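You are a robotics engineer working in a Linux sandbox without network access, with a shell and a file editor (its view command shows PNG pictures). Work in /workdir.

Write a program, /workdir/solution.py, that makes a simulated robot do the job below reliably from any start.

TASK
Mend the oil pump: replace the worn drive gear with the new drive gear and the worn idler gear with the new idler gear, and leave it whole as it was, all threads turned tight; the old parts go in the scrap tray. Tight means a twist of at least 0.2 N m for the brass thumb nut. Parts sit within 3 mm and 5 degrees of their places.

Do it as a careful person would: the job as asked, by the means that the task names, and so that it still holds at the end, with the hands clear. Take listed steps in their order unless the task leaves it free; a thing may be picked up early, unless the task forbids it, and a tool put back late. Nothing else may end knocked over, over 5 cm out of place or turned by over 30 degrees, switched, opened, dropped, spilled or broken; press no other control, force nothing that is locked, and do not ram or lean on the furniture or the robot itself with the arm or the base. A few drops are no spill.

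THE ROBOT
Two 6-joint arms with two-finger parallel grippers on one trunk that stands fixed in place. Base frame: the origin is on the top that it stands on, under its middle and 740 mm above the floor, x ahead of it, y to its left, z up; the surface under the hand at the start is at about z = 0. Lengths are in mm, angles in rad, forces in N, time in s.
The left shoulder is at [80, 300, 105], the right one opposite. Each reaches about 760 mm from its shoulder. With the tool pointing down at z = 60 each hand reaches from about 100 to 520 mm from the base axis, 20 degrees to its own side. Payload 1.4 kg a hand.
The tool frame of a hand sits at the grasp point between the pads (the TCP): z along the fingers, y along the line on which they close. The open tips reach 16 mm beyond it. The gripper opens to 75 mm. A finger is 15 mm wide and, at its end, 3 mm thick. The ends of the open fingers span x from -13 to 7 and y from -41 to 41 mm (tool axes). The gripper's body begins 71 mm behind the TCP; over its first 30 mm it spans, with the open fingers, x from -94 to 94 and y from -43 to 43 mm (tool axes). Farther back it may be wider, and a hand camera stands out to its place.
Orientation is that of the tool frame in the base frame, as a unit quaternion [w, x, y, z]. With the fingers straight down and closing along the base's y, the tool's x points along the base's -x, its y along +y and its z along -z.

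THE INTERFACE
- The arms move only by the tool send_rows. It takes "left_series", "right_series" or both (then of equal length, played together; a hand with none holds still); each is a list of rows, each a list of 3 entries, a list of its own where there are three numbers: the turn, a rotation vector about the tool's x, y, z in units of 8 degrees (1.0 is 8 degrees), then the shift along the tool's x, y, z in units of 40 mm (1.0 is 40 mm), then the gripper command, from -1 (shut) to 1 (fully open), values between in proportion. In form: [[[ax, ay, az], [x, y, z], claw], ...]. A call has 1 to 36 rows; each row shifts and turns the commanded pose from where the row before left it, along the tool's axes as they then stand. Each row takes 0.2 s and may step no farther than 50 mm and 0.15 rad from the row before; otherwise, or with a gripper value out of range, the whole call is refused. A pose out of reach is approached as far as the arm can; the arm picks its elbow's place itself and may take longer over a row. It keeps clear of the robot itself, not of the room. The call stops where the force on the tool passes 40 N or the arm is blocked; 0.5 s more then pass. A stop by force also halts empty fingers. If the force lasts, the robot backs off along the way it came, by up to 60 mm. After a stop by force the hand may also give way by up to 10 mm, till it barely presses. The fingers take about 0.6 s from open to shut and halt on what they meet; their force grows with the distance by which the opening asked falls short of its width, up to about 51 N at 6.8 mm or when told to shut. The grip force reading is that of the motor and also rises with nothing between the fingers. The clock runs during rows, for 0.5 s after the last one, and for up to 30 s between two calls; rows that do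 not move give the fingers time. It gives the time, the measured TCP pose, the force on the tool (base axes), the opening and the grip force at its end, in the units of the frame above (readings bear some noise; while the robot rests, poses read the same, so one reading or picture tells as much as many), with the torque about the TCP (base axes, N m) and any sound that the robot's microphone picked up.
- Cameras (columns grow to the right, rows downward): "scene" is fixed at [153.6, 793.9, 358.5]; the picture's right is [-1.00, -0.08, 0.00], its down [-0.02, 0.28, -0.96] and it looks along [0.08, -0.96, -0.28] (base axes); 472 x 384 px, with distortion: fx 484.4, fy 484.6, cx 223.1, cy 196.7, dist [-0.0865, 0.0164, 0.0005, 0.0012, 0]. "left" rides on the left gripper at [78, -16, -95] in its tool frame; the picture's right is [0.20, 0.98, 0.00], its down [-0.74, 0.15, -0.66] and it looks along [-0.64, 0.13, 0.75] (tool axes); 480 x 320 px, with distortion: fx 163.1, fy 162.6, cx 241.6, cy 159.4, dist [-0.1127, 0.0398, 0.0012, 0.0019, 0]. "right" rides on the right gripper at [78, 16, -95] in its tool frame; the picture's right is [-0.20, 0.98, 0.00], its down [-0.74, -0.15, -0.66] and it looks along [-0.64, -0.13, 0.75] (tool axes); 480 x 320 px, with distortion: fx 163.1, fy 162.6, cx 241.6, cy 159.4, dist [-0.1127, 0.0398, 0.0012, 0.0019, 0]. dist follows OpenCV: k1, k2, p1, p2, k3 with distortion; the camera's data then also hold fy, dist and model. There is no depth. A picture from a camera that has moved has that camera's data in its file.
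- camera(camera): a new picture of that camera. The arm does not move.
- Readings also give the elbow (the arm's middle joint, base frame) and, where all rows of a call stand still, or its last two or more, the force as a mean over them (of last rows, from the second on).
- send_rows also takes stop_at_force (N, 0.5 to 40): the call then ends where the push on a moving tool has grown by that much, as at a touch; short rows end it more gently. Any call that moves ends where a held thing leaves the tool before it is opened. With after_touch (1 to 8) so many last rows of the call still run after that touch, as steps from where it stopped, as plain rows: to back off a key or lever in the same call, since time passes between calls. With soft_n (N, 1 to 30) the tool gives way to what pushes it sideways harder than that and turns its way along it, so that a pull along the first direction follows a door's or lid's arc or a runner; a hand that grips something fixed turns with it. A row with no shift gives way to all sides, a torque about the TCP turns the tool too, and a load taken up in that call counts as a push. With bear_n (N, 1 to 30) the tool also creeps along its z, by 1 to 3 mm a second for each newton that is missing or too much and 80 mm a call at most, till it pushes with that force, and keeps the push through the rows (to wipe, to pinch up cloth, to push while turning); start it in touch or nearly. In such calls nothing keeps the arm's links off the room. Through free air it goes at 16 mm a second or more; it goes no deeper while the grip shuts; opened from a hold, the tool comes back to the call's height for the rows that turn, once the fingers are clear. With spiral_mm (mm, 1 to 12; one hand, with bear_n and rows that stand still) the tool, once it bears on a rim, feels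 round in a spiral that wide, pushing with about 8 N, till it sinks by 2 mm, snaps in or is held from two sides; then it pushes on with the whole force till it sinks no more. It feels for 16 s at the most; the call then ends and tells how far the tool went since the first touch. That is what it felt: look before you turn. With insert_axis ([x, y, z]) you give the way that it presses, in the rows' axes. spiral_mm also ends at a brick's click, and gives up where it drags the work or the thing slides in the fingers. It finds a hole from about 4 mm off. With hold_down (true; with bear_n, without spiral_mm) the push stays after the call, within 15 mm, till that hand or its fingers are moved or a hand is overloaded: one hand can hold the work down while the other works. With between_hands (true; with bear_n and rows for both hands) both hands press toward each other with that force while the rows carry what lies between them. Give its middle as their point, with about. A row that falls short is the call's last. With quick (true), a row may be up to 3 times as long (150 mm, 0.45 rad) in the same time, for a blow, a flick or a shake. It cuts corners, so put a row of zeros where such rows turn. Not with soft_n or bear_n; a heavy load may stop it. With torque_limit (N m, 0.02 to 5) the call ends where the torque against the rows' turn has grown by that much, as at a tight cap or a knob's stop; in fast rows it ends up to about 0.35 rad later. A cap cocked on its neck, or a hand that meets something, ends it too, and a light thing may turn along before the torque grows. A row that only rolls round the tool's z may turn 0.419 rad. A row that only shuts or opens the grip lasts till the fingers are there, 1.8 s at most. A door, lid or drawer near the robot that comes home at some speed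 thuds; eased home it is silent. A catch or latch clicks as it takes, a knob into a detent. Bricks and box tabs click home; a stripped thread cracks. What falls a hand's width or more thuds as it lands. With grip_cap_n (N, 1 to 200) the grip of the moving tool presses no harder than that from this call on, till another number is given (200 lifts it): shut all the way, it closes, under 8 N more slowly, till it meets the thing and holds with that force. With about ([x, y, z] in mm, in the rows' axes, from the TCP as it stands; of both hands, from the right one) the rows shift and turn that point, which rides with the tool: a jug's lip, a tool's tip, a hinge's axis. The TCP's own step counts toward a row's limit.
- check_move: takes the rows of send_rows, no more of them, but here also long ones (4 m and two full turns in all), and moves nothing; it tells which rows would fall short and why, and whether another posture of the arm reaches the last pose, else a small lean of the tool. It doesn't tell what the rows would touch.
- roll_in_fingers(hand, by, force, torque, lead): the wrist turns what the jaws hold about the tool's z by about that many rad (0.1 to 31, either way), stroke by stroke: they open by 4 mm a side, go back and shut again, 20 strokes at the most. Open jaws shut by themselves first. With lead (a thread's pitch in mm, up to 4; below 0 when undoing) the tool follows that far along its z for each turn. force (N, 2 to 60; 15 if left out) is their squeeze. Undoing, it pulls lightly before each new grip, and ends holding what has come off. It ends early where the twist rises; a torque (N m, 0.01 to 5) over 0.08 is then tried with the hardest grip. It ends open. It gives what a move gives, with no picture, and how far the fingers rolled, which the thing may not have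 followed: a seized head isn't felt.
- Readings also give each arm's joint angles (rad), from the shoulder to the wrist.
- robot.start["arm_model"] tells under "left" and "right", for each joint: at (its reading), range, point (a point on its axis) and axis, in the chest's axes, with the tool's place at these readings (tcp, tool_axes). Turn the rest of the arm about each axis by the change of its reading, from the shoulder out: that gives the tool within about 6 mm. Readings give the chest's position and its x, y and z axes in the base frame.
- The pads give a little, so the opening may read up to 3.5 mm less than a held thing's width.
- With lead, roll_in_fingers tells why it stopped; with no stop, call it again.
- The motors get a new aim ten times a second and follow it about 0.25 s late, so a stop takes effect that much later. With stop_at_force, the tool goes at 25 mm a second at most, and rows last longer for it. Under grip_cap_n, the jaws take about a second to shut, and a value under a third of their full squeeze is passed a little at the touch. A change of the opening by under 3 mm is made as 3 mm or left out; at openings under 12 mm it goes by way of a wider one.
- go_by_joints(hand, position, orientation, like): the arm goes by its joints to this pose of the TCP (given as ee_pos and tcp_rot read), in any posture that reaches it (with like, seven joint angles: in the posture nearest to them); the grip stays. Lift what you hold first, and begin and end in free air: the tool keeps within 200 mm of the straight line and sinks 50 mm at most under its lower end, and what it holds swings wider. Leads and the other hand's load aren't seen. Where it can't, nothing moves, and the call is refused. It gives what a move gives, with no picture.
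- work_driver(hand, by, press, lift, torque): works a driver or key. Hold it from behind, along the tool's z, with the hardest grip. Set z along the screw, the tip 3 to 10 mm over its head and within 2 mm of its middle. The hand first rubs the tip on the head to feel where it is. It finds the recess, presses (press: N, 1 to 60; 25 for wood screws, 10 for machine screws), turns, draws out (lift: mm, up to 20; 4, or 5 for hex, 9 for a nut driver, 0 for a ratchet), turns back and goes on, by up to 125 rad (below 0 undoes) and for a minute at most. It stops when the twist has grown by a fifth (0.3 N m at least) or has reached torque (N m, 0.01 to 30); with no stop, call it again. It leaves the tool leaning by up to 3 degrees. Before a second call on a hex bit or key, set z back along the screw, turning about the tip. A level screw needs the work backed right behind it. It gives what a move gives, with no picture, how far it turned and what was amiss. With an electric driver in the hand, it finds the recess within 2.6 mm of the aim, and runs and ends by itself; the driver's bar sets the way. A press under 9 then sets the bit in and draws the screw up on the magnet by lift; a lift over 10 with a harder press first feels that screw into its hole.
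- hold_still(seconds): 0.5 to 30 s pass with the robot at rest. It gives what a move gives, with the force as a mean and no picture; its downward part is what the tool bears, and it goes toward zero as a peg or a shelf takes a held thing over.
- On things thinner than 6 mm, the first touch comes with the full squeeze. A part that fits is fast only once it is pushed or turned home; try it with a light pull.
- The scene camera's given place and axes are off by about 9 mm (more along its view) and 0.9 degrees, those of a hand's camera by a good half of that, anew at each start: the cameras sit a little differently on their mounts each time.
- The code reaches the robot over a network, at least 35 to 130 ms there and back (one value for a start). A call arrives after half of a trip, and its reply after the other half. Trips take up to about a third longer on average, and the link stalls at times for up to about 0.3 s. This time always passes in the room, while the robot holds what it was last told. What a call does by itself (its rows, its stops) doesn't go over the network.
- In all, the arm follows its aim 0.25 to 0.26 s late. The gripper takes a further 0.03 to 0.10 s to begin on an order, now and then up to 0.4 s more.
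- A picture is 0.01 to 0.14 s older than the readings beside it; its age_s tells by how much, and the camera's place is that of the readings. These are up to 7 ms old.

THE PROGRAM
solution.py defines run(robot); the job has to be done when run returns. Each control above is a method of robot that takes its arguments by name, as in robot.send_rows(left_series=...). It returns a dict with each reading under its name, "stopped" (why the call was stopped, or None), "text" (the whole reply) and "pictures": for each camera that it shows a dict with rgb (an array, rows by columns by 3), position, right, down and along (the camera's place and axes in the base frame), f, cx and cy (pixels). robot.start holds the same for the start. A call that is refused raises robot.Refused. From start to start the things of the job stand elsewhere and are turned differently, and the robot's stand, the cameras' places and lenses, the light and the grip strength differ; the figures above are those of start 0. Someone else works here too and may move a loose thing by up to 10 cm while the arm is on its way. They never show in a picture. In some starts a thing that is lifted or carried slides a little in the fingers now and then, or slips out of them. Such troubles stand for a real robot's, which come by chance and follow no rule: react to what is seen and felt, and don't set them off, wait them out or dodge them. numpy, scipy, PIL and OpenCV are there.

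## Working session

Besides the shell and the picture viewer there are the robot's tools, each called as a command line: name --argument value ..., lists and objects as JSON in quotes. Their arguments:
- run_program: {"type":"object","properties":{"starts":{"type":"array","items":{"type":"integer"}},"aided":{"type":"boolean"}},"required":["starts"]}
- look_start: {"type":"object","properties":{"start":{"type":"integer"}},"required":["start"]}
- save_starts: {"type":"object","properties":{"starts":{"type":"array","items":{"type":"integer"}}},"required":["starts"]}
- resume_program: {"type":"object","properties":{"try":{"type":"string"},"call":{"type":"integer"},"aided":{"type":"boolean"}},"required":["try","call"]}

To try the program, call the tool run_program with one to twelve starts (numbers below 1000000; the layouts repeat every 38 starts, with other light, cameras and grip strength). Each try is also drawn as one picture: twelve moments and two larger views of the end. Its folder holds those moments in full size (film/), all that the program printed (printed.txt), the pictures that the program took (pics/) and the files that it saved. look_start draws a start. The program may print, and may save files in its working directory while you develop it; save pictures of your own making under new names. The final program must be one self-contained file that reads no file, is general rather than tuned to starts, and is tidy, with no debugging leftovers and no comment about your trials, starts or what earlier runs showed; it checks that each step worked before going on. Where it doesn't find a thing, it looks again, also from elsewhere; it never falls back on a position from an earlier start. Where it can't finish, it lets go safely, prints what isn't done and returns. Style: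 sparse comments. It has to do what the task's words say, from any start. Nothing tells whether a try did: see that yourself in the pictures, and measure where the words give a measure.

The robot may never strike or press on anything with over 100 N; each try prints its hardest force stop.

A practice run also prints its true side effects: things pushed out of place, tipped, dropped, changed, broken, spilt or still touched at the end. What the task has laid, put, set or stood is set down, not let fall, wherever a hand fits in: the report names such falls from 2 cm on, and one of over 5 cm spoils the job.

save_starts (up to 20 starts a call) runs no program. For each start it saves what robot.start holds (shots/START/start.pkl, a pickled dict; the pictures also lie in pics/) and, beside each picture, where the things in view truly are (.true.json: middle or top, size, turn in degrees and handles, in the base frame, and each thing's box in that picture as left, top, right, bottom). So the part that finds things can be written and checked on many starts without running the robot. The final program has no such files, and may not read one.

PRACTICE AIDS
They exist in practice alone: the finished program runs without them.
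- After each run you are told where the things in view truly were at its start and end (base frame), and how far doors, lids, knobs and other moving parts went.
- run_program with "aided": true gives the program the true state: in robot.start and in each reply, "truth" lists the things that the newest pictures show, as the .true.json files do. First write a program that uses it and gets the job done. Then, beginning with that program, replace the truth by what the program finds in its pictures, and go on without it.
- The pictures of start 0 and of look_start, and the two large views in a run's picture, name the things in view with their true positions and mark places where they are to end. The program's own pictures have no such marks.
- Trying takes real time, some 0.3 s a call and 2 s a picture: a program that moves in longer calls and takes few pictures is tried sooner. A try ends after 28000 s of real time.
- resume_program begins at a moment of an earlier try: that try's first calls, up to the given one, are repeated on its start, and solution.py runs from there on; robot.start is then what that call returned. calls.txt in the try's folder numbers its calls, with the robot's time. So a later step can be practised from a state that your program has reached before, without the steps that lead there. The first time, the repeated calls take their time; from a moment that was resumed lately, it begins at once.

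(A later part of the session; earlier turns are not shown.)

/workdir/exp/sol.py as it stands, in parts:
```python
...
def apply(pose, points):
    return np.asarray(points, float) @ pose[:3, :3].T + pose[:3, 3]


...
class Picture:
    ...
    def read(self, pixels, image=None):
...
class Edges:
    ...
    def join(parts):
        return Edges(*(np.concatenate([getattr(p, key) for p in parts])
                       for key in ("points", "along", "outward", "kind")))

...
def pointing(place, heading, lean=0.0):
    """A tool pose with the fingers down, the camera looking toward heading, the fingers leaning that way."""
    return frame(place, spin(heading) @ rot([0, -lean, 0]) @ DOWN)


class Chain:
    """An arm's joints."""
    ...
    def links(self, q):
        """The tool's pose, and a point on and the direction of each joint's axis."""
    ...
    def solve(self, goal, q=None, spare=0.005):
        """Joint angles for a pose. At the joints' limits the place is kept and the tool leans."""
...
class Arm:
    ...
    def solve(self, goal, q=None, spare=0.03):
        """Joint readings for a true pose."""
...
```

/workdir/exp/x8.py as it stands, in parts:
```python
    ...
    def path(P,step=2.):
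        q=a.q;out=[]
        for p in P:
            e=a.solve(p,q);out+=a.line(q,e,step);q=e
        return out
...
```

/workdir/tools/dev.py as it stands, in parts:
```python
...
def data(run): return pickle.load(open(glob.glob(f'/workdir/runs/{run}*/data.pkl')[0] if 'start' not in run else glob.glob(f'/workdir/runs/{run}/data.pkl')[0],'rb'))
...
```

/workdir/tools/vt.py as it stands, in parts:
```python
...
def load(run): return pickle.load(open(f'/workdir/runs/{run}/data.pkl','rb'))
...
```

```bash
cd /workdir && cat exp/harness.py exp/e1.py exp/x17.py tools/dev.py tools/build.py
```

```text
"""Development only: records calls, keeps checkpoints."""
import pickle,glob,os,json,traceback,numpy as np
np.set_printoptions(precision=2,suppress=True,linewidth=200)
DEG=np.array([1,1,1,57.296,57.296,57.296])
REC=None
def _rec(): return REC
class Rec:
    def __init__(s,robot):
        global REC
        REC=s;s.robot=robot;s.start=robot.start;s.Refused=robot.Refused;s.n=0;s.log=[];s.shots=[];s.truth={};s.last=None
        s.seen(robot.start)
    def __reduce__(s): return (_rec,())
    def seen(s,r):
        t=r.get('truth')
        if t: s.raw_truth=t
    def __getattr__(s,name):
        f=getattr(s.robot,name)
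        def call(**k):
            r=f(**k);s.n+=1;s.seen(r)
            s.log.append((s.n,name,k,{a:b for a,b in r.items() if a!='pictures'}))
            if name!='camera' and 'time_s' in r: s.last=r
            return r
        return call
    def keep(s,tag,picture,**k):
        s.shots.append(dict(tag=tag,n=s.n,rgb=picture.rgb,pose=picture.pose.copy(),raw=dict(f=picture.focal[0],fy=picture.focal[1],cx=picture.centre[0],cy=picture.centre[1],dist=picture.dist),hand=list(picture.hand),truth=getattr(s,'raw_truth',None),**k))
    def checkpoint(s,name,state):
        pickle.dump((s.n,state),open(f'ck_{name}.pkl','wb'));print('CHECKPOINT',name,'call',s.n)
    def restore(s,run,name):
        s.n,state=pickle.load(open(glob.glob(f'/workdir/runs/{run}*/ck_{name}.pkl')[0],'rb'));return state
    def save(s): pickle.dump(dict(log=s.log,shots=s.shots),open('data.pkl','wb'))
def guarded(f):
    def run(robot):
        rec=Rec(robot)
        try: f(rec)
        except Exception: print(traceback.format_exc())
        finally: rec.save()
    return run
def show(tag,a,goal=None):
    from sol import gap
    r=a.reply;h=a.side
    print(f"[{REC.n} {r['time_s']}] {tag} {h[0]}",a.pose[:3,3],'' if goal is None else gap(goal,a.pose)*DEG,'F',r[h+'_force'],r[h+'_torque'],'w',r[h+'_width'],r[h+'_grip_force'],r['stopped'] or '')
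def extra(r):
    "the reply's text without the plain readings"
    return ' | '.join(l for l in r['text'].split('\n') if not l.startswith(('left_','right_','chest','time_s')))
def tr(*names):
    for t in REC.raw_truth:
        if any(n in t['name'] for n in names): print('      truth',t['name'],t.get('centre',t.get('top')),'yaw',t.get('yaw'),'tilt',t.get('tilt'),t.get('foot_top_z'))
from sol import *
from harness import *
CLOSED=PUMP+placed(COVER,frame([0,0,DECK]))+[placed(NUT,frame([0,y,NUT_SEAT]))[0] for y in STUDS]
def sight(rec,a,S,parts,tag='pump',held=()):
    S.age(a);p=a.look();_,D=S.doubt(a)
    sd=np.sqrt(np.diag(D))
    wide=sd[:3].max()>2.5
    f=fit_edges(S.pump,[view_of(p,parts,placed(held,a.pose))],4*D+spread_of(2,.5),(12,10,8,6,4,3,2,1.5,1.5) if wide else (5,4,3,2,1.5,1.5))
    print('   sight',tag,gap(S.pump,f.pose)*DEG,'exp',sd*DEG,round(f.support,2),f.count)
    if f.support>.5: S.update(a,f)
    p.pose=a.pose@a.mount;p.hand=[(Finger,a.pose@at) for at in Finger.poses(a.width)]
    rec.keep(tag,p,q=a.q,side=a.side,pump=S.pump,tool=a.pose,fit=gap(S.pump,f.pose))
    return p
def setup(rec,pump,sides=('right',)):
    arms={s:Arm(rec,s) for s in SIDES}
    for s,a in arms.items():
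        y=a.chain.foot[1]
        a.move(pointing([250,y,160],0,-.1))
        if s in sides:
            print('mount',a.find_mount(),a.mount[:3,3]-a.given_mount[:3,3]);a.grip(OPEN)
    S=Survey(list(arms.values()),frame(pump),5)
    for s in sides:
        a=arms[s];d=np.array(pump)-a.chain.foot;h=np.arctan2(d[1],d[0])
        for dh,back,ln in((0,30,.1),(.9,10,0),(-.9,10,0),(0,0,0)):
            G=pointing(np.array(pump)+[0,0,150]-back*unit(d),h+dh,ln);a.move(G);show('view',a,G);sight(rec,a,S,CLOSED)
        print(S.pump[:3,3],S.state[2],a.errors*1e3,gap(np.eye(4),a.tool_error)*DEG)
    return arms,S
def arc(a,centre,h0,h1,z0,z1,rate):
    n=int(np.ceil(abs(h1-h0)/rate));q=None;P=[]
    for s in np.linspace(0,1,n+1)[1:]:
        q=a.solve(pointing([*centre[:2],z0+s*(z1-z0)],h0+s*(h1-h0))@frame([1.5,0,0]),q);P.append(q)
    return P
def snap(rec,a,S,tag):
    p=a.look();rec.keep(tag,p,q=a.q,side=a.side,pump=S.pump,tool=a.pose,width=a.width);return p
def unscrew(rec,a,S,y,lo,hi,parts):
    c=apply(S.pump,[0,y,0]);N=lambda z,h:pointing([*c[:2],z],h)@frame([1.5,0,0])
    z=108;h=(lo+hi)/2
    a.grip(45);a.move(N(135,h));sight(rec,a,S,parts);a.move(N(z,h),step=8);sight(rec,a,S,parts)
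    turned=0
    for i in range(24):
        dz=(hi-lo)/2/np.pi*1.25
        a.follow([45.]+arc(a,c,h,lo,z,z,.4)+[arc(a,c,lo-.01,lo,z,z,1)[0],0.]+arc(a,c,lo,hi,z,z+dz,.35),quick=True);h=hi;z+=dz;show('turn',a,N(z,hi));turned+=hi-lo
        if turned>30:
            z0=a.pose[2,3]
            a.follow([a.solve(shifted(a.pose,[0,0,7]),a.q)],ease=False);show('pull',a,N(z0,hi))
            if a.pose[2,3]-z0>4.5: break
    print('turned',turned/2/np.pi)
    a.move(N(z+20,hi),step=8)
def put(rec,a,S,G):
    a.move(shifted(G,[0,0,max(25,a.pose[2,3]-G[2,3])]));a.move(shifted(G,[0,0,25]));snap(rec,a,S,'above')
    a.move(shifted(G,[0,0,6]),step=8);show('near',a,G)
    a.follow(a.line(a.q,a.solve(shifted(G,[0,0,-5]),a.q),3),ease=False);show('touch',a,G)
    snap(rec,a,S,'down');a.relax();show('relaxed',a,G);a.grip(min(75,a.width+18));snap(rec,a,S,'let')
    a.move(shifted(a.pose,[0,0,30]),step=10);snap(rec,a,S,'left')

def fit_gear(p,kind,guess,sp,others=(),phase=False):
    best=None
    for ph in (np.arange(6)*TOOTH/6 if phase else [0]):
        f=fit_edges(guess@upright([0,0,0],ph),[view_of(p,GEARS[kind],others)],sp,(5,4,3,2,1.5,1.5) if phase else (3,2,1.5,1.5))
        if best is None or f.support>best.support: best=f
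    return best
def pick_gear(rec,a,S,kind,at,h,lean=0,yaw=0):
    "returns the gear in the tool frame"
    T=upright([*at,0],yaw);zg=53
    G=lambda z:pointing([*T[:2,3],z],h,lean)
    a.move(G(max(a.pose[2,3],100)));a.grip(50.);a.move(G(95));a.relax()
    for z in (78,zg):
        p=snap(rec,a,S,'gear');f=fit_gear(p,kind,T,spread_of([4,4,1.5],[.3,.3,4]),phase=z>70);T=f.pose
        print('   gear',T[:3,3],np.degrees(rotvec(T[:3,:3])),round(f.support,2))
        a.settle(G(z+T[2,3]),1.2)
    p=snap(rec,a,S,'gear');f=fit_gear(p,kind,T,spread_of([2,2,1],[.3,.3,2]));T=f.pose;print('   gear',T[:3,3],np.degrees(rotvec(T[:3,:3])),round(f.support,2))
    H=inv(a.pose)@T;print('   before',H[:3,3])
    a.grip(0.);show('grip',a);assert a.width>8
    H=inv(a.pose)@T;H[1,3]=0;a.load=1.7
    a.move(shifted(a.pose,[0,0,20]),step=6)
    return in_hand(rec,a,S,kind,H)
def in_hand(rec,a,S,kind,H,p=None):
    p=p or snap(rec,a,S,'held');sp=np.eye(6);R=a.pose[:3,:3];K=np.kron(np.eye(2),R)
    f=fit_gear(p,kind,a.pose@H,K@spread_of([1.5,.5,.7],[.5,1,3])@K.T);H=inv(a.pose)@f.pose
    print('   in hand',H[:3,3],'tilt',np.degrees(f.pose[:2,2]),'yaw',np.degrees(yaw_of(f.pose)).round(1),'world',f.pose[:3,3],round(f.support,2),'sd',np.sqrt(np.diag(inv(f.information+1e-6*np.eye(6))))*DEG)
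    return H

def insert(rec,a,S,kind,H,h,parts):
    y=BORES[kind];u=np.array([0,np.sign(y),0.]);phase=TOOTH/2 if kind=='drive' else 0
    def at(z,f=0,tilt=0,d=np.zeros(3)):
        g=yaw_of(pointing([0,0,0],h)@H);g+=wrap(phase+S.state[2]-g,TOOTH)
        face=frame(apply(S.pump,np.array([0,y,DECK+z])+f*u)+d,rot(np.cross(UP,u)*rad(tilt))@spin(g))
        return face@frame([0,0,-STUB])@inv(H)
    def err():
        g=inv(S.pump)@a.pose@H;return np.r_[apply(g,[0,0,STUB])-[0,y,DECK],np.degrees(g[:2,2]),np.degrees(wrap(yaw_of(g)-phase,TOOTH))]
    def look():
        p=sight(rec,a,S,parts,'hover',placed(GEARS[kind],H));return in_hand(rec,a,S,kind,H,p)
    a.move(at(55));H=look();a.move(at(25),10);a.relax();H=look()
    for i in range(5):
        a.move(at(14,-4,6),6);H=look()
        d=a.settle(at(6,-4,6),1.2,apply(H,[0,0,STUB]));e0=err()
        a.press([at(-2.5,-4,6,d)]);e1=err()
        a.press([at(-3.5,4,6,d)],1.5);e2=err()
        a.press([at(-10,1.5,0,d)],1.5);e3=err()
        print('TRY',d,e0,e1[:3],e2,e3,a.force)
        if e3[2]<-4: break
        a.relax()
    a.press([at(-30,0,0,d)],3);print('seat',err(),a.force)
    a.relax();a.load=0;H=look();print(err());tr('new '+kind)
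    a.grip(28.);a.move(shifted(a.pose,[0,0,25]),6);tr('new '+kind)
    return a.pose
def patch(arms):
    for a in arms.values():
        if not hasattr(a,'trim'): a.trim,a.load=np.zeros((2,6)),0.
def held_fit(rec,a,parts,H,p,sp,others=()):
    K=np.kron(np.eye(2),a.pose[:3,:3])
    f=fit_edges(a.pose@H,[view_of(p,parts,others)],K@sp@K.T,(4,3,2,1.5,1.5));H=inv(a.pose)@f.pose
    print('   in hand',H[:3,3],'tilt',np.degrees(f.pose[:2,2]),'world',f.pose[:3,3],round(f.support,2),f.count,'sd',np.sqrt(np.diag(inv(f.information+1e-6*np.eye(6))))[:5]*DEG[:5])
    return H
from e1 import *
VIEWS=[(200,300,-60),(210,300,0),(220,250,55),(230,170,100),(190,110,150),(260,90,25)]
@guarded
def run(rec):
    arms={s:Arm(rec,s) for s in SIDES};T={}
    def truth():
        for t in rec.raw_truth:
            if 'centre' in t: T[t['name'],tuple(t['centre'])]=t
    truth()
    for s,a in arms.items(): a.move(pointing([250,a.chain.foot[1],160],0,-.1))
    for s,a in arms.items():
        sg=np.sign(a.chain.foot[1])
        m=a.find_mount();m>.85 or print('mount',m);a.grip(OPEN)
        for x,y,h in VIEWS:
            G=pointing([x,sg*y,160],-sg*rad(h),-.1);ok=a.move(G)
            if not ok: print(extra(a.reply))
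            p=a.look();rec.keep('view',p,q=a.q,side=s,width=a.width);truth()
        a.move(pointing([200,a.chain.foot[1],160],0,-.1))
    pickle.dump((arms,T),open('arms.pkl','wb'))
import sys;sys.path.insert(0,'/workdir/tools')
import vt,pickle,glob,json
from vt import sheet,load,zoom,qR,ortho,circ
for f in sorted(glob.glob('/workdir/src/*.py')): exec(compile(open(f).read(),f,'exec'))
np.set_printoptions(precision=2,suppress=True,linewidth=190)
DEG=np.array([1,1,1,57.296,57.296,57.296])
sys.path.insert(0,'/workdir/exp')
def data(run): return pickle.load(open(glob.glob(f'/workdir/runs/{run}*/data.pkl')[0] if 'start' not in run else glob.glob(f'/workdir/runs/{run}/data.pkl')[0],'rb'))
def pic_of(s):
    p=Picture(dict(s['raw'],rgb=s['rgb']),s['pose'].copy());p.hand=[(Finger if getattr(a,'__name__','')=='Finger' else a,b) for a,b in s['hand']];return p
def crop(s,centre,r=60,k=3,pts=()):
    p=pic_of(s);c=p.project(centre)
    c=np.clip(c,[r,r],p.size-r)
    return zoom(dict(rgb=p.rgb),(c[0]-r,c[1]-r,c[0]+r,c[1]+r),k,[(p.project(P),col) for P,col in pts])
import glob,sys
src=''.join(open(f).read() for f in sorted(glob.glob('/workdir/src/*.py')))
open('/workdir/exp/sol.py','w').write(src)
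if len(sys.argv)>1:
    if sys.argv[1]=='final': open('/workdir/solution.py','w').write(src)
    else: open('/workdir/solution.py','w').write(f"import sys\nsys.path.insert(0,'/workdir/exp')\n"+open(f'/workdir/exp/{sys.argv[1]}.py').read())
```

```bash
cd /workdir && cat exp/x13.py exp/x14.py exp/x15.py && cat tools/vt.py | head -80 && ls tools exp runs | head -120
```

```text
from e1 import *
def held_fit(rec,a,parts,H,p,sp,others=()):
    K=np.kron(np.eye(2),a.pose[:3,:3])
    f=fit_edges(a.pose@H,[view_of(p,parts,others)],K@sp@K.T,(4,3,2,1.5,1.5));H=inv(a.pose)@f.pose
    print('   in hand',H[:3,3],'tilt',np.degrees(f.pose[:2,2]),'yaw',np.degrees(yaw_of(f.pose)).round(1),'world',f.pose[:3,3],round(f.support,2),'sd',np.sqrt(np.diag(inv(f.information+1e-6*np.eye(6))))*DEG)
    return H
@guarded
def run(rec):
    arms,S=rec.restore('023','gears');a=arms['right']
    parts=PUMP+placed(GEARS['drive'],upright([0,16,35],TOOTH/2))+placed(GEARS['idler'],upright([0,-16,35],0))
    T=upright([182,20,0]);h=np.pi/2
    a.grip(OPEN);a.move(pointing([182,-30,150],h))
    for z in (110,70,45):
        a.move(T@pointing([0,0,z],h),15);p=snap(rec,a,S,'cover');f=fit_edges(T,[view_of(p,COVER)],spread_of([4,4,2],[.3,.3,2]),(8,6,4,3,2,1.5,1.5));T=f.pose;print('cover',T[:3,3],np.degrees(rotvec(T[:3,:3])),f.support)
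    a.relax();a.settle(T@pointing([0,0,18.5],h),1.2);p=snap(rec,a,S,'cover');f=fit_edges(T,[view_of(p,COVER)],spread_of([2,2,2],[.3,.3,1]));T=f.pose;print('cover',T[:3,3],np.degrees(rotvec(T[:3,:3])),f.support)
    H=inv(a.pose)@T;print(H[:3,3]);a.grip(0.);show('grip',a);assert a.width>50;H[1,3]=0;a.load=2.
    a.move(shifted(a.pose,[0,0,25]),6);sp=spread_of([1.5,.7,1],[.7,1.5,1])
    H=held_fit(rec,a,COVER,H,snap(rec,a,S,'held'),sp);tr('cover')
    a.move(shifted(a.pose,[0,0,100]))
    def at(z,d=np.zeros(3),yaw=0): return shifted(S.pump@upright([0,0,z],yaw)@inv(H),d)
    def err():
        g=inv(S.pump)@a.pose@H;return np.r_[g[:3,3],np.degrees(g[:2,2]),np.degrees(yaw_of(g))]
    def look():
        p=sight(rec,a,S,parts,'hover',placed(COVER,H));return held_fit(rec,a,COVER,H,p,sp)
    a.move(at(125));H=look();a.relax();a.move(at(113),8);H=look();tr('cover')
    rec.checkpoint('cover',(arms,S,H))
    for off in ((0,0),(1.2,0),(0,1.2),(-1.2,0),(0,-1.2),(0,0)):
        off=np.r_[off,0]
        d=off+a.settle(at(106,off),.7,H[:3,3]);e0=err()
        a.press([at(90,d)],2);e1=err();print('TRY',off,e0,e1,a.force)
        if e1[2]<94.5:
            a.press([at(63,d)],3);print('   seat',err(),a.force)
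        a.relax();H=look();print(err());tr('cover')
        if off.any() or e1[2]>94.5 or not hasattr(a,'once'): a.once=1;a.move(shifted(a.pose,[0,0,113-err()[2]]),4)
    a.load=0;a.grip(OPEN);a.move(shifted(a.pose,[0,0,50]),8);tr('cover');sight(rec,a,S,PUMP+placed(COVER,frame([0,0,DECK])))
    rec.checkpoint('covered',(arms,S))
from e1 import *
@guarded
def run(rec):
    arms,S=rec.restore('024','covered');a=arms['right']
    parts=PUMP+placed(COVER,frame([0,0,DECK]))
    T=upright([327,-261,0]);h=.15
    a.grip(55.);a.move(pointing([327,-261,140],h))
    for z in (70,40):
        a.move(pointing(T[:3,3]+[0,0,z],h),15);p=snap(rec,a,S,'nut');f=fit_edges(T,[view_of(p,NUT)],spread_of([4,4,2],[.3,.3,0]),(8,6,4,3,2,1.5,1.5));T=f.pose;print('nut',T[:3,3],f.support)
    a.relax();a.settle(pointing(T[:3,3]+[0,0,20],h)@frame([1.5,0,0]),1.2);p=snap(rec,a,S,'nut');f=fit_edges(T,[view_of(p,NUT)],spread_of([2,2,1],[.3,.3,0]));T=f.pose;print('nut',T[:3,3],f.support)
    H=inv(a.pose)@T;print(H[:3,3]);a.grip(0.);show('grip',a);assert a.width>20;H[1,3]=0;a.load=.6
    a.move(shifted(a.pose,[0,0,25]),6);sp=spread_of([1.5,.5,1],[.3,1.5,0])
    H=held_fit(rec,a,NUT,H,snap(rec,a,S,'held'),sp);tr('nut')
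    a.move(shifted(a.pose,[0,0,100]))
    y=-62;lo,hi=-1.2,2.2
    def at(z,h,d=np.zeros(3)):
        g=pointing([0,0,0],h)@H
        return upright(apply(S.pump,[0,y,z])+d,yaw_of(g))@inv(H)
    def err():
        g=inv(S.pump)@a.pose@H;return np.r_[g[:3,3]-[0,y,0],np.degrees(g[:2,2])]
    def look():
        p=sight(rec,a,S,parts,'hover',placed(NUT,H));return held_fit(rec,a,NUT,H,p,sp)
    def turn(h0,h1,z0,z1,rate,d=np.zeros(3)):
        n=int(np.ceil(abs(h1-h0)/rate));q=a.q;P=[]
        for s in np.linspace(0,1,n+1)[1:]:
            q=a.solve(at(z0+s*(z1-z0),h0+s*(h1-h0),d),q);P.append(q)
        return P
    a.move(at(118,hi));H=look();a.relax();a.move(at(107,hi),8);H=look();tr('nut')
    rec.checkpoint('nut',(arms,S,H))
    d=a.settle(at(100,hi),.7,H[:3,3]);print(d,err())
    a.press([at(91,hi,d)]);print('press',err(),a.force);H=look();print(err());tr('nut')
    a.follow(turn(hi,lo,92,91.5,.14),ease=False);print('turned',err(),a.force,extra(a.reply));tr('nut')
    z0=err()[2];a.press([at(z0+6,lo)]);print('pull',err(),a.force);assert err()[2]-z0<3
    a.relax();H=look();print(err());print([t for t in rec.raw_truth if 'nut' in t['name']][0])
    z=err()[2];a.load=0
    rec.checkpoint('started',(arms,S,H))
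    for i in range(14):
        dz=(hi-lo)/2/np.pi*1.25
        a.follow([45.]+turn(lo,hi,z,z,.4)+turn(hi,hi+.01,z,z,1)+[0.],quick=True,ease=False)
        ok=a.follow(turn(hi,lo,z,z-dz,.3 if z>89 else .1),quick=z>89,torque_limit=.15);z-=dz
        print(i,round(z,1),err(),a.reply['time_s'],a.reply['right_torque'],a.width,extra(a.reply)[58:])
        if not ok: break
    H=look();print(err());print([t for t in rec.raw_truth if 'nut' in t['name']][0])
    rec.checkpoint('seated',(arms,S,H))
from e1 import *
@guarded
def run(rec):
    arms,S,H=rec.restore('025','started');a=arms['right']
    parts=PUMP+placed(COVER,frame([0,0,DECK]));sp=spread_of([1.5,.5,1],[.3,1.5,0])
    y=-62;lo,hi=-1.2,2.2
    def at(z,h,d=np.zeros(3)):
        g=pointing([0,0,0],h)@H
        return upright(apply(S.pump,[0,y,z])+d,yaw_of(g))@inv(H)
    def err():
        g=inv(S.pump)@a.pose@H;return np.r_[g[:3,3]-[0,y,0],np.degrees(g[:2,2])]
    def look():
        p=sight(rec,a,S,parts,'hover',placed(NUT,H));return held_fit(rec,a,NUT,H,p,sp)
    def turn(h0,h1,z0,z1,rate,d=np.zeros(3)):
        n=int(np.ceil(abs(h1-h0)/rate));q=None;P=[]
        for s in np.linspace(0,1,n+1)[1:]:
            q=a.solve(at(z0+s*(z1-z0),h0+s*(h1-h0),d),q);P.append(q)
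        return P
    z=94.3;tot=hi-lo
    for i in range(14):
        dz=(hi-lo)/2/np.pi*1.25
        back=turn(lo,hi,z,z,.4);a.follow([45.]+back+back[-1:]+[0.],quick=True,ease=False);t0=a.reply['right_torque'];q0=a.q[5]
        if z<88.6: rec.checkpoint(f'near{i}',(arms,S,H))
        ok=a.follow(turn(hi,lo,z,z-dz,.3 if z>89 else .1),quick=z>89,torque_limit=.15);z-=dz;tot+=abs(a.q[5]-q0)
        print(i,round(z,1),'turns',round(tot/2/np.pi,2),err(),a.reply['time_s'],t0,a.reply['right_torque'],a.width,extra(a.reply)[58:])
        if not ok and z<89: break
    H=look();print(err());print([t for t in rec.raw_truth if 'nut' in t['name']][-1])
    rec.checkpoint('seated',(arms,S,H))
    q=a.q.copy();way=np.array([0,0,0,0,0,np.sign(a.q[5]-q0)])
    for k in range(1,13):
        a.send([a.aim_for(q+way*.025*k,way)]*3);print(k,'j6',round((a.q[5]-q[5])*way[5]*1e3),a.reply['right_torque'],a.reply['right_force'],extra(a.reply)[58:])
        if k%3==0: snap(rec,a,S,'tight');print([t for t in rec.raw_truth if 'nut' in t['name']][-1])
    a.relax();a.grip(45.);a.move(shifted(a.pose,[0,0,30]),8)
import sys;sys.path.insert(0,'/workdir/exp');sys.path.insert(0,'/workdir/tools')
from kin import *
from sheet import sheet
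import pickle,cv2
def load(run): return pickle.load(open(f'/workdir/runs/{run}/data.pkl','rb'))
def camT(pic):
    u,_,v=np.linalg.svd(np.array([pic['right'],pic['down'],pic['along']]).T)
    return T4(u@v,pic['position'])
def proj(pic,T,X):
    X=np.atleast_2d(np.asarray(X,float));c=(X-T[:3,3])@T[:3,:3]
    x=c[:,0]/c[:,2];y=c[:,1]/c[:,2];k1,k2,p1,p2=pic['dist'][:4];r=x*x+y*y;s=1+k1*r+k2*r*r
    return np.c_[pic['f']*(x*s+2*p1*x*y+p2*(r+2*x*x))+pic['cx'],pic['fy']*(y*s+p1*(r+2*y*y)+2*p2*x*y)+pic['cy']]
def ray(pic,T,uv):
    K=np.array([[pic['f'],0,pic['cx']],[0,pic['fy'],pic['cy']],[0,0,1]])
    n=cv2.undistortPointsIter(np.asarray(uv,float).reshape(-1,1,2),K,np.array(pic['dist'],float),None,None,(3,50,1e-9)).reshape(-1,2)
    return np.c_[n,np.ones(len(n))]@T[:3,:3].T
def onz(pic,T,uv,z):
    d=ray(pic,T,uv);return T[:3,3]+d*((z-T[2,3])/d[:,2])[:,None]
def zoom(pic,box=None,k=4,pts=(),grid=0,flip=True):
    "box in unflipped px x0,y0,x1,y1"
    im=pic['rgb'];H,W=im.shape[:2]
    x0,y0,x1,y1=box or (0,0,W,H);x0=max(0,int(x0));y0=max(0,int(y0));x1=min(W,int(x1));y1=min(H,int(y1))
    o=cv2.resize(np.ascontiguousarray(im[y0:y1,x0:x1]),None,fx=k,fy=k,interpolation=cv2.INTER_CUBIC)
    for P,col in pts:
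        for u,v in np.atleast_2d(P):
            if abs(u)<2000 and abs(v)<2000: cv2.circle(o,(int(((u-x0+.5)*k-.5)*16),int(((v-y0+.5)*k-.5)*16)),16,col,-1,cv2.LINE_AA,4)
    if grid:
        for u in range(-(-x0//grid)*grid,x1,grid):
            for v in range(-(-y0//grid)*grid,y1,grid): cv2.drawMarker(o,(int((u-x0+.5)*k),int((v-y0+.5)*k)),(0,255,255),0,5,1)
            cv2.putText(o,str(u),(int((u-x0+.5)*k)-12,o.shape[0]-4),0,0.4,(0,255,255),1)
        for v in range(-(-y0//grid)*grid,y1,grid): cv2.putText(o,str(v),(0,int((v-y0+.5)*k)+4),0,0.4,(0,255,255),1)
        return o
    return np.ascontiguousarray(o[::-1,::-1]) if flip else o
def ortho(pic,T,z,x0,x1,y0,y1,k=5):
    "top view at height z: x up, y left"
    xs=np.arange(x1,x0,-1/k);ys=np.arange(y1,y0,-1/k)
    X,Y=np.meshgrid(xs,ys,indexing='ij');uv=proj(pic,T,np.c_[X.ravel(),Y.ravel(),np.full(X.size,z)]).astype(np.float32).reshape(*X.shape,2)
    o=cv2.remap(pic['rgb'],uv[...,0],uv[...,1],cv2.INTER_CUBIC)
    for x in range(-(-x0//10)*10,x1,10):
        for y in range(-(-y0//10)*10,y1,10): cv2.drawMarker(o,(int((y1-y)*k),int((x1-x)*k)),(0,255,255) if x and y else (255,0,0),0,5,1)
    return o
def circ(c,r,n=40): a=np.linspace(0,2*np.pi,n,endpoint=False);return np.array(c)+r*np.c_[np.cos(a),np.sin(a),0*a]
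exp:
__pycache__
e1.py
harness.py
kin.py
lib0.py
lib1.py
sol.py
x1.py
x10.py
x11.py
x12.py
x13.py
x14.py
x15.py
x16.py
x17.py
x2.py
x3.py
x4.py
x5.py
x6.py
x7.py
x8.py
x9.py

runs:
002_start1
004_start0
005_start0
006_start10
007_start0
008_start0
009_start0
010_start0
011_start0
012_start0
013_start0
014_start0
015_start0
016_start0
017_start0
018_start0
019_start0
019_start10
019_start5
020_start0
021_start0
022_start0
023_start0
024_start0
025_start0
026_start0
027_start0
028_start12
028_start2
028_start8
029_start41
029_start42
029_start52
029_start54
029_start55
029_start63
029_start65
029_start66
029_start71
029_start75

tools:
build.py
dev.py
layouts.py
pics.py
refine.py
sheet.py
vt.py
```

```bash
cd /workdir && python3 - <<'E'
import json
t=json.load(open('shots/12/pics/000_scene.true.json')) if __import__('os').path.exists('shots/12/pics/000_scene.true.json') else None
import glob
print(glob.glob('shots/12/*'),glob.glob('shots/12/pics/*'))
print(json.dumps(t)[:5000])
E
```

```text
['shots/12/start.pkl', 'shots/12/pics'] ['shots/12/pics/000_scene.png', 'shots/12/pics/000_left.json', 'shots/12/pics/000_left.png', 'shots/12/pics/000_scene.json', 'shots/12/pics/000_scene.true.json', 'shots/12/pics/000_right.true.json', 'shots/12/pics/000_right.png', 'shots/12/pics/000_left.true.json', 'shots/12/pics/000_right.json']
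{"time_s": 0.0, "things": [{"name": "new drive gear", "centre": [125.0, 30.0, 19.0], "size": [38.0, 36.0, 68.0], "yaw": 7.0, "tilt": 90, "foot_top_z": [-6.0, 43.0], "box": [240, 294, 263, 318]}, {"name": "new idler gear", "centre": [112.0, -80.0, 25.0], "size": [38.0, 36.0, 49.0], "yaw": -165.0, "tilt": 0, "foot_top_z": [0.0, 49.0], "box": [276, 272, 295, 295]}, {"name": "pump cover", "centre": [170.0, -100.0, 79.0], "size": [146.0, 54.0, 18.0], "yaw": -90.0, "tilt": 0, "foot_top_z": [69.0, 88.0], "box": [247, 241, 285, 266]}, {"name": "brass thumb nut", "centre": [170.0, -38.0, 95.0], "size": [27.0, 27.0, 16.0], "yaw": -90.0, "tilt": 0, "foot_top_z": [87.0, 103.0], "box": [246, 247, 260, 257]}, {"name": "brass thumb nut", "centre": [170.0, -162.0, 95.0], "size": [27.0, 27.0, 16.0], "yaw": -90.0, "tilt": 0, "foot_top_z": [87.0, 103.0], "box": [274, 233, 286, 243]}, {"name": "worn drive gear", "centre": [170.0, -84.0, 69.0], "size": [38.0, 36.0, 68.0], "yaw": -90.0, "tilt": 0, "foot_top_z": [35.0, 103.0], "box": [260, 243, 267, 251]}, {"name": "scrap tray", "top": [228.0, -403.0, 4.0], "size": [140.0, 120.0], "yaw": -69.0}, {"name": "scrap tray", "centre": [228.0, -403.0, 15.0], "size": [150.0, 130.0, 30.0], "yaw": -69.0, "tilt": 0, "foot_top_z": [0.0, 30.0], "box": [274, 229, 322, 257]}, {"name": "leaflet", "centre": [411.0, -69.0, 133.0], "size": [420.0, 193.0, 265.0], "yaw": -87.0, "tilt": 0, "foot_top_z": [0.0, 265.0], "box": [83, 153, 248, 305]}]}
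```

```bash
cd /workdir && cat tools/sheet.py | head -30; cat > /tmp/v.py <<'E'
exec(open('/workdir/tools/dev.py').read())
import sys
d=data(sys.argv[1])
ims=[s['rgb'][::-1,::-1] for s in d['shots']]
rows=[np.hstack(ims[i:i+4]) for i in range(0,12,4)]
cv2.imwrite('/workdir/view/a.png',np.vstack(rows)[...,::-1])
E
python3 /tmp/v.py 028_start12
```

```text
import pickle,sys,cv2,numpy as np
def sheet(ims,name,cols=3,scale=1.0,labels=None):
    out=[]
    for i,im in enumerate(ims):
        im=cv2.resize(np.ascontiguousarray(im),None,fx=scale,fy=scale,interpolation=cv2.INTER_CUBIC)
        cv2.putText(im,str(labels[i] if labels else i),(5,18),0,0.55,(255,255,0),2)
        out.append(im)
    H=max(o.shape[0] for o in out);W=max(o.shape[1] for o in out)
    out=[cv2.copyMakeBorder(o,0,H-o.shape[0],0,W-o.shape[1],0) for o in out]
    while len(out)%cols: out.append(out[0]*0)
    M=np.vstack([np.hstack(out[i:i+cols]) for i in range(0,len(out),cols)])
    cv2.imwrite(f'/workdir/view/{name}.png',M[...,::-1])
if __name__=='__main__':
    d=pickle.load(open(sys.argv[1]+'/data.pkl','rb'))
    idx=eval(sys.argv[2]);idx=[i for i in idx if i<len(d['shots'])]
    sheet([d['shots'][i]['pic']['rgb'][::-1,::-1] if d['shots'][i]['cam']!='scene' else d['shots'][i]['pic']['rgb'] for i in idx],sys.argv[5] if len(sys.argv)>5 else 'a',int(sys.argv[3]),float(sys.argv[4]),[f"{i} {d['shots'][i]['tag']}" for i in idx])
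```

View /workdir/view/a.png

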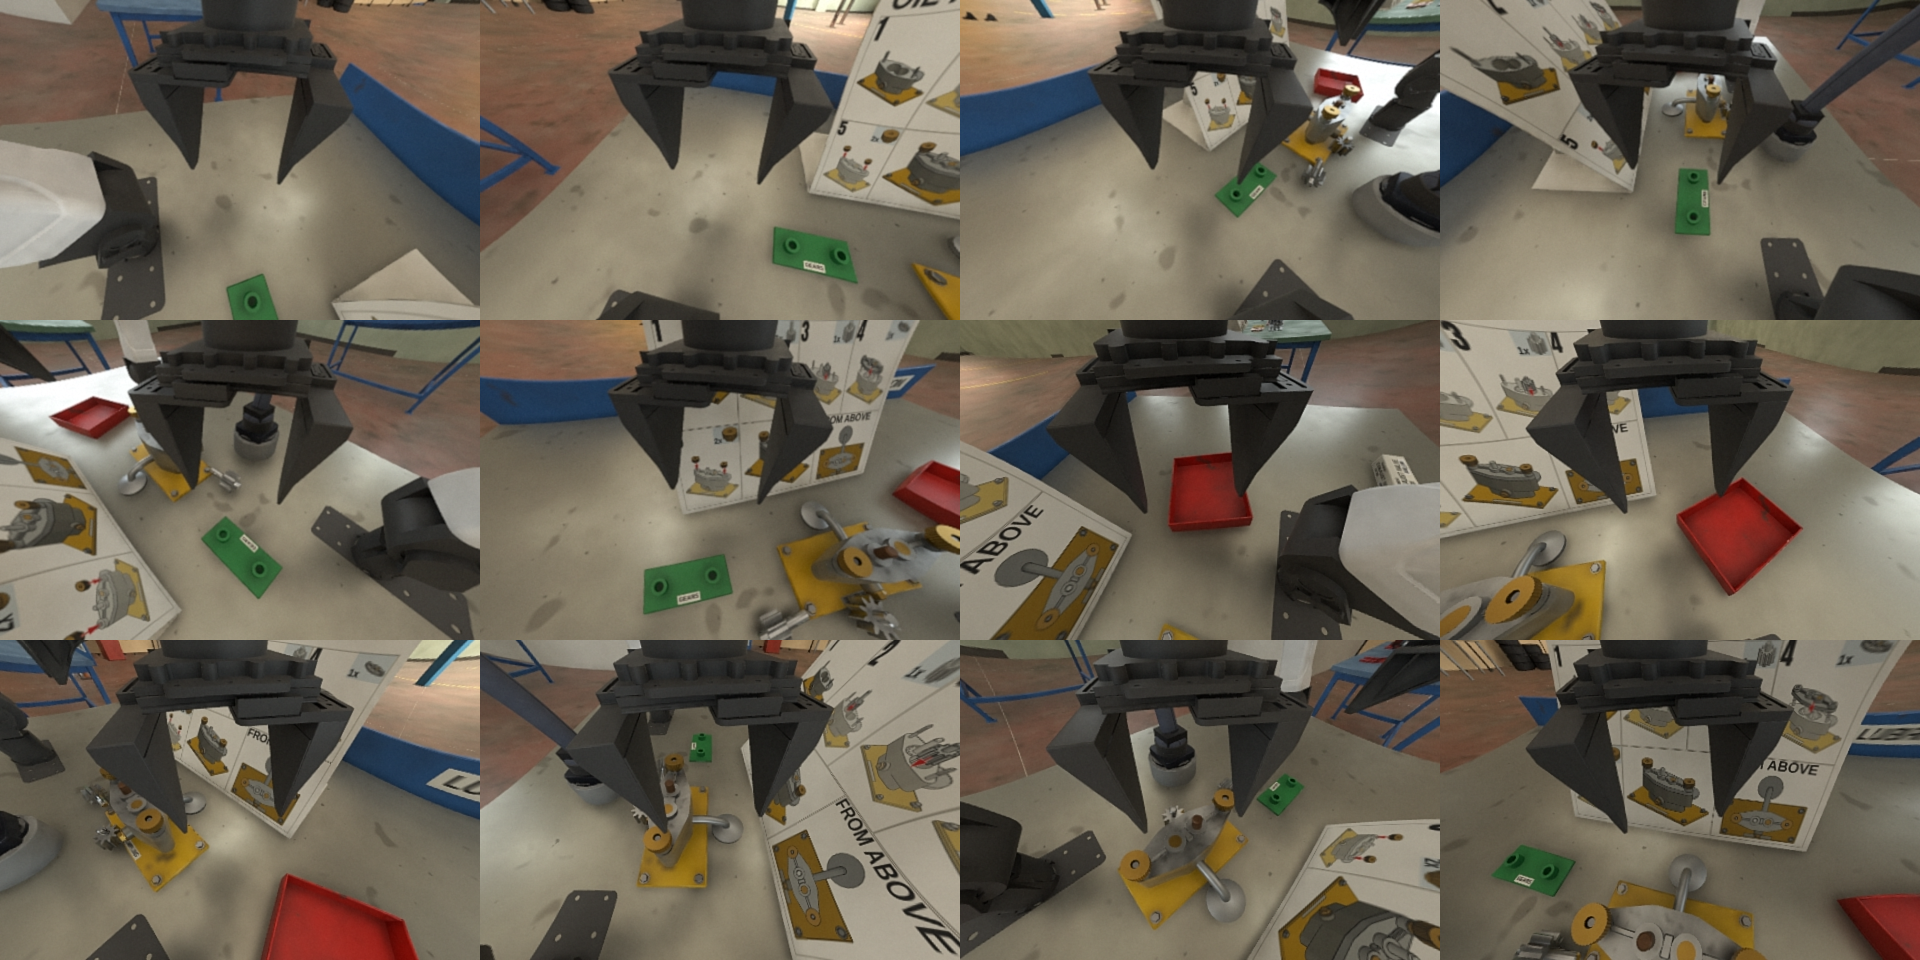

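```bash
cd /workdir && cat > tools/table.py <<'E'
import json,glob,pickle,numpy as np
L={}
for s in range(38):
    T={}
    for f in glob.glob(f'/workdir/shots/{s}/pics/*.true.json'):
        for t in json.load(open(f))['things']:
            if 'centre' in t: T[t['name']]=t
    L[s]=T
if __name__=='__main__':
  for s,T in L.items():
    g=lambda n:(T[n]['centre'][:2]+[T[n]['yaw']]) if n in T else None
    f=lambda v,k=3:'-' if v is None else ','.join(str(int(x)) for x in v[:k])
    o=[n for n in T if n not in('new drive gear','new idler gear','pump cover','brass thumb nut','worn drive gear','scrap tray','leaflet')]
    print(s,'P',f(g('pump cover'),2),'T',f(g('scrap tray')),'L',f(g('leaflet')),'D',f(g('new drive gear'),3 if T.get('new drive gear',{}).get('tilt') else 2),'I',f(g('new idler gear'),2),*[n[:6]+' '+f(g(n),2) for n in o])
E
python3 tools/table.py
```

```text
0 P 270,-100 T 203,-424,-101 L 521,-12,-102 D 261,268 I 192,-234
1 P 270,-100 T 233,-331,-60 L 545,32,-109 D 348,29 I 347,-171
2 P 170,-150 T 272,-419,-53 L 408,-43,-84 D 85,141 I 96,-9
3 P 220,-50 T 356,-298,-72 L 513,37,-90 D 296,327 I 44,84
4 P 320,-150 T 236,-354,-88 L 616,-80,-84 D 445,-9 I 435,191 exhaus 60,-550
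5 P 320,-150 T 252,-371,-120 L 572,-133,-70 D 436,199 I 208,-112 exhaus 60,-550
6 P 320,-150 T 286,-469,-113 L 587,-204,-111 D 214,126 I 303,17 exhaus 60,-550
7 P 170,-100 T 255,-353,-115 L 518,8,-98 D 324,87 I 97,18
8 P 270,-100 T 227,-405,-73 L 574,-116,-78 D 318,149 I 305,-190
9 P 320,-100 T 243,-336,-83 L 578,-108,-76 D 262,120 I 387,12 exhaus 60,-500
10 P 220,0 T 274,-277,-121 L 558,-73,-92 D 370,206 I 149,178
11 P 320,-150 T 263,-376,-97 L 624,-23,-72 D 411,233 I 420,66 exhaus 60,-550
12 P 170,-100 T 228,-403,-69 L 411,-69,-87 D 125,30,7 I 112,-80
13 P 270,-100 T 245,-361,-73 L 557,-110,-100 D 383,80 I 230,274
14 P 220,0 T 240,-258,-78 L 543,87,-86 D - I 325,70
15 P 220,-50 T 299,-317,-71 L 513,24,-96 D 265,327 I 98,101
16 P 320,-150 T 275,-388,-115 L 576,-206,-98 D 231,-183 I - exhaus 60,-550
17 P 170,-100 T 238,-338,-60 L 530,-186,-86 D 3,90 I 84,72
18 P 220,-50 T 244,-373,-112 L 545,-166,-76 D 357,137 I 138,143
19 P 220,-50 T 239,-243,14 L 547,3,-95 D 315,219 I 180,62
20 P 270,-150 T 300,-428,-88 L 603,-182,-95 D 327,-13 I 126,68
21 P 220,0 T 217,-215,-59 L 545,118,-79 D 248,349 I 113,29
22 P 320,-100 T 339,-421,-80 L 625,-159,-94 D 284,41 I 421,219 exhaus 60,-500
23 P 270,-100 T 319,-327,-92 L 534,-71,-81 D 267,282 I 181,-211
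24 P 220,-50 T 267,-345,-127 L 587,-47,-90 D 337,228 I 96,54
25 P 270,-100 T 229,-412,-121 L 594,-200,-87 D 492,118 I 407,197
26 P 220,-150 T 367,-460,-107 L 488,-107,-103 D 314,-76 I 301,241 exhaus -40,-550
27 P 220,50 T 357,-265,-61 L 494,146,-83 D 296,-45,175 I -
28 P 120,-100 T 211,-373,-88 L 418,-66,-83 D 253,264 I 213,7
29 P 220,50 T 281,-210,-92 L 529,171,-73 D 326,13 I 124,-33
30 P 270,-100 T 238,-315,-85 L 514,-1,-94 D 310,248 I 228,222
31 P 220,50 T 356,-233,-86 L 591,23,-89 D 397,35 I 333,168
32 P 220,0 T 241,-330,-105 L 527,-113,-78 D 158,193 I 94,11
33 P 170,50 T 287,-156,-113 L 536,-13,-87 D 301,92 I 308,406
34 P 220,-50 T 366,-271,-99 L 588,23,-91 D 388,155 I 236,84
35 P 270,-100 T 269,-348,-61 L 634,-25,-87 D 401,237 I 356,9
36 P 220,-50 T 221,-382,-104 L 450,-173,-91 D 330,86 I 433,229 exhaus -40,-450
37 P 270,-100 T 261,-400,-50 L 626,-39,-89 D 368,163,-66 I 193,118
```

```bash
cd /workdir && cat > /tmp/v.py <<'E'
exec(open('/workdir/tools/dev.py').read())
for s in range(38):
    st=pickle.load(open(f'/workdir/shots/{s}/start.pkl','rb'))
    print(s,np.round(st['left_ee_pos']),np.round(st['right_ee_pos']),end=' | ' if s%2==0 else '\n')
c=Chain(st['arm_model']['right'],np.array(st['chest position']))
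p,pts,ax=c.links(c.rest);print(p[:3,3]);print(np.c_[pts,ax]);print(c.limits);print(apply(inv(p),pts))
import time;t=time.time()
for i in range(50): c.solve(pointing([300,-100+i,100],.5))
print((time.time()-t)/50)
E
python3 /tmp/v.py
```

```text
0 [401. 292. 115.] [ 401. -293.  122.] | 1 [400. 292. 116.] [ 401. -292.  123.]
2 [400. 292. 114.] [ 307. -294.  125.] | 3 [399. 291. 116.] [ 399. -291.  122.]
4 [400. 292. 115.] [ 399. -292.  122.] | 5 [399. 292. 115.] [ 401. -293.  122.]
6 [399. 292. 115.] [ 401. -292.  123.] | 7 [400. 292. 114.] [ 400. -293.  122.]
8 [399. 292. 115.] [ 399. -292.  122.] | 9 [399. 291. 112.] [ 401. -292.  123.]
10 [400. 292. 116.] [ 400. -293.  122.] | 11 [400. 292. 116.] [ 401. -292.  123.]
12 [399. 293. 120.] [ 308. -293.  126.] | 13 [399. 292. 116.] [ 400. -292.  122.]
14 [400. 292. 116.] [ 400. -293.  122.] | 15 [400. 291. 117.] [ 399. -292.  128.]
16 [400. 292. 116.] [ 401. -292.  122.] | 17 [399. 293. 115.] [ 400. -293.  123.]
18 [400. 292. 120.] [ 399. -292.  126.] | 19 [398. 293. 115.] [ 400. -293.  122.]
20 [398. 292. 117.] [ 401. -292.  123.] | 21 [399. 291. 121.] [ 398. -292.  126.]
22 [398. 292. 108.] [ 399. -292.  122.] | 23 [399. 292. 115.] [ 401. -292.  122.]
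24 [400. 292. 121.] [ 397. -292.  127.] | 25 [401. 292. 112.] [ 401. -293.  122.]
26 [399. 292. 119.] [ 308. -292.  125.] | 27 [388. 218. 142.] [ 401. -292.  122.]
28 [400. 291. 119.] [ 307. -293.  125.] | 29 [308. 292. 124.] [ 397. -292.  128.]
30 [400. 292. 116.] [ 402. -293.  123.] | 31 [400. 292. 115.] [ 400. -292.  123.]
32 [399. 293. 116.] [ 399. -292.  123.] | 33 [399. 291. 116.] [ 400. -293.  122.]
34 [400. 292. 115.] [ 401. -293.  122.] | 35 [398. 292. 116.] [ 399. -292.  122.]
36 [400. 292. 117.] [ 308. -293.  124.] | 37 [398. 293. 115.] [ 400. -292.  122.]
[ 400.  -291.9  122.1]
[[  59.9  -300.1    64.      0.      0.      1.  ]
 [  79.9  -299.9   104.9    -0.01    1.      0.  ]
 [ 193.9  -298.6   343.1    -0.01    1.      0.  ]
 [ 445.4  -295.9   362.1    -0.01    1.      0.  ]
 [ 484.5  -295.5   287.9    -1.     -0.01    0.01]
 [ 444.8  -295.1   252.8    -0.01    0.02   -1.  ]]
[[-2.58 -1.54  0.03 -1.54  0.03 -2.06]
 [ 3.02  2.06  3.05  1.54  3.11  2.06]]
[[ 339.71  -11.31   59.85]
 [ 319.95  -10.08   18.85]
 [ 207.35   -2.75 -219.91]
 [ -44.01    1.71 -240.29]
 [ -83.54    0.62 -166.32]
 [ -44.05    0.01 -130.99]]
0.000694894790649414
```

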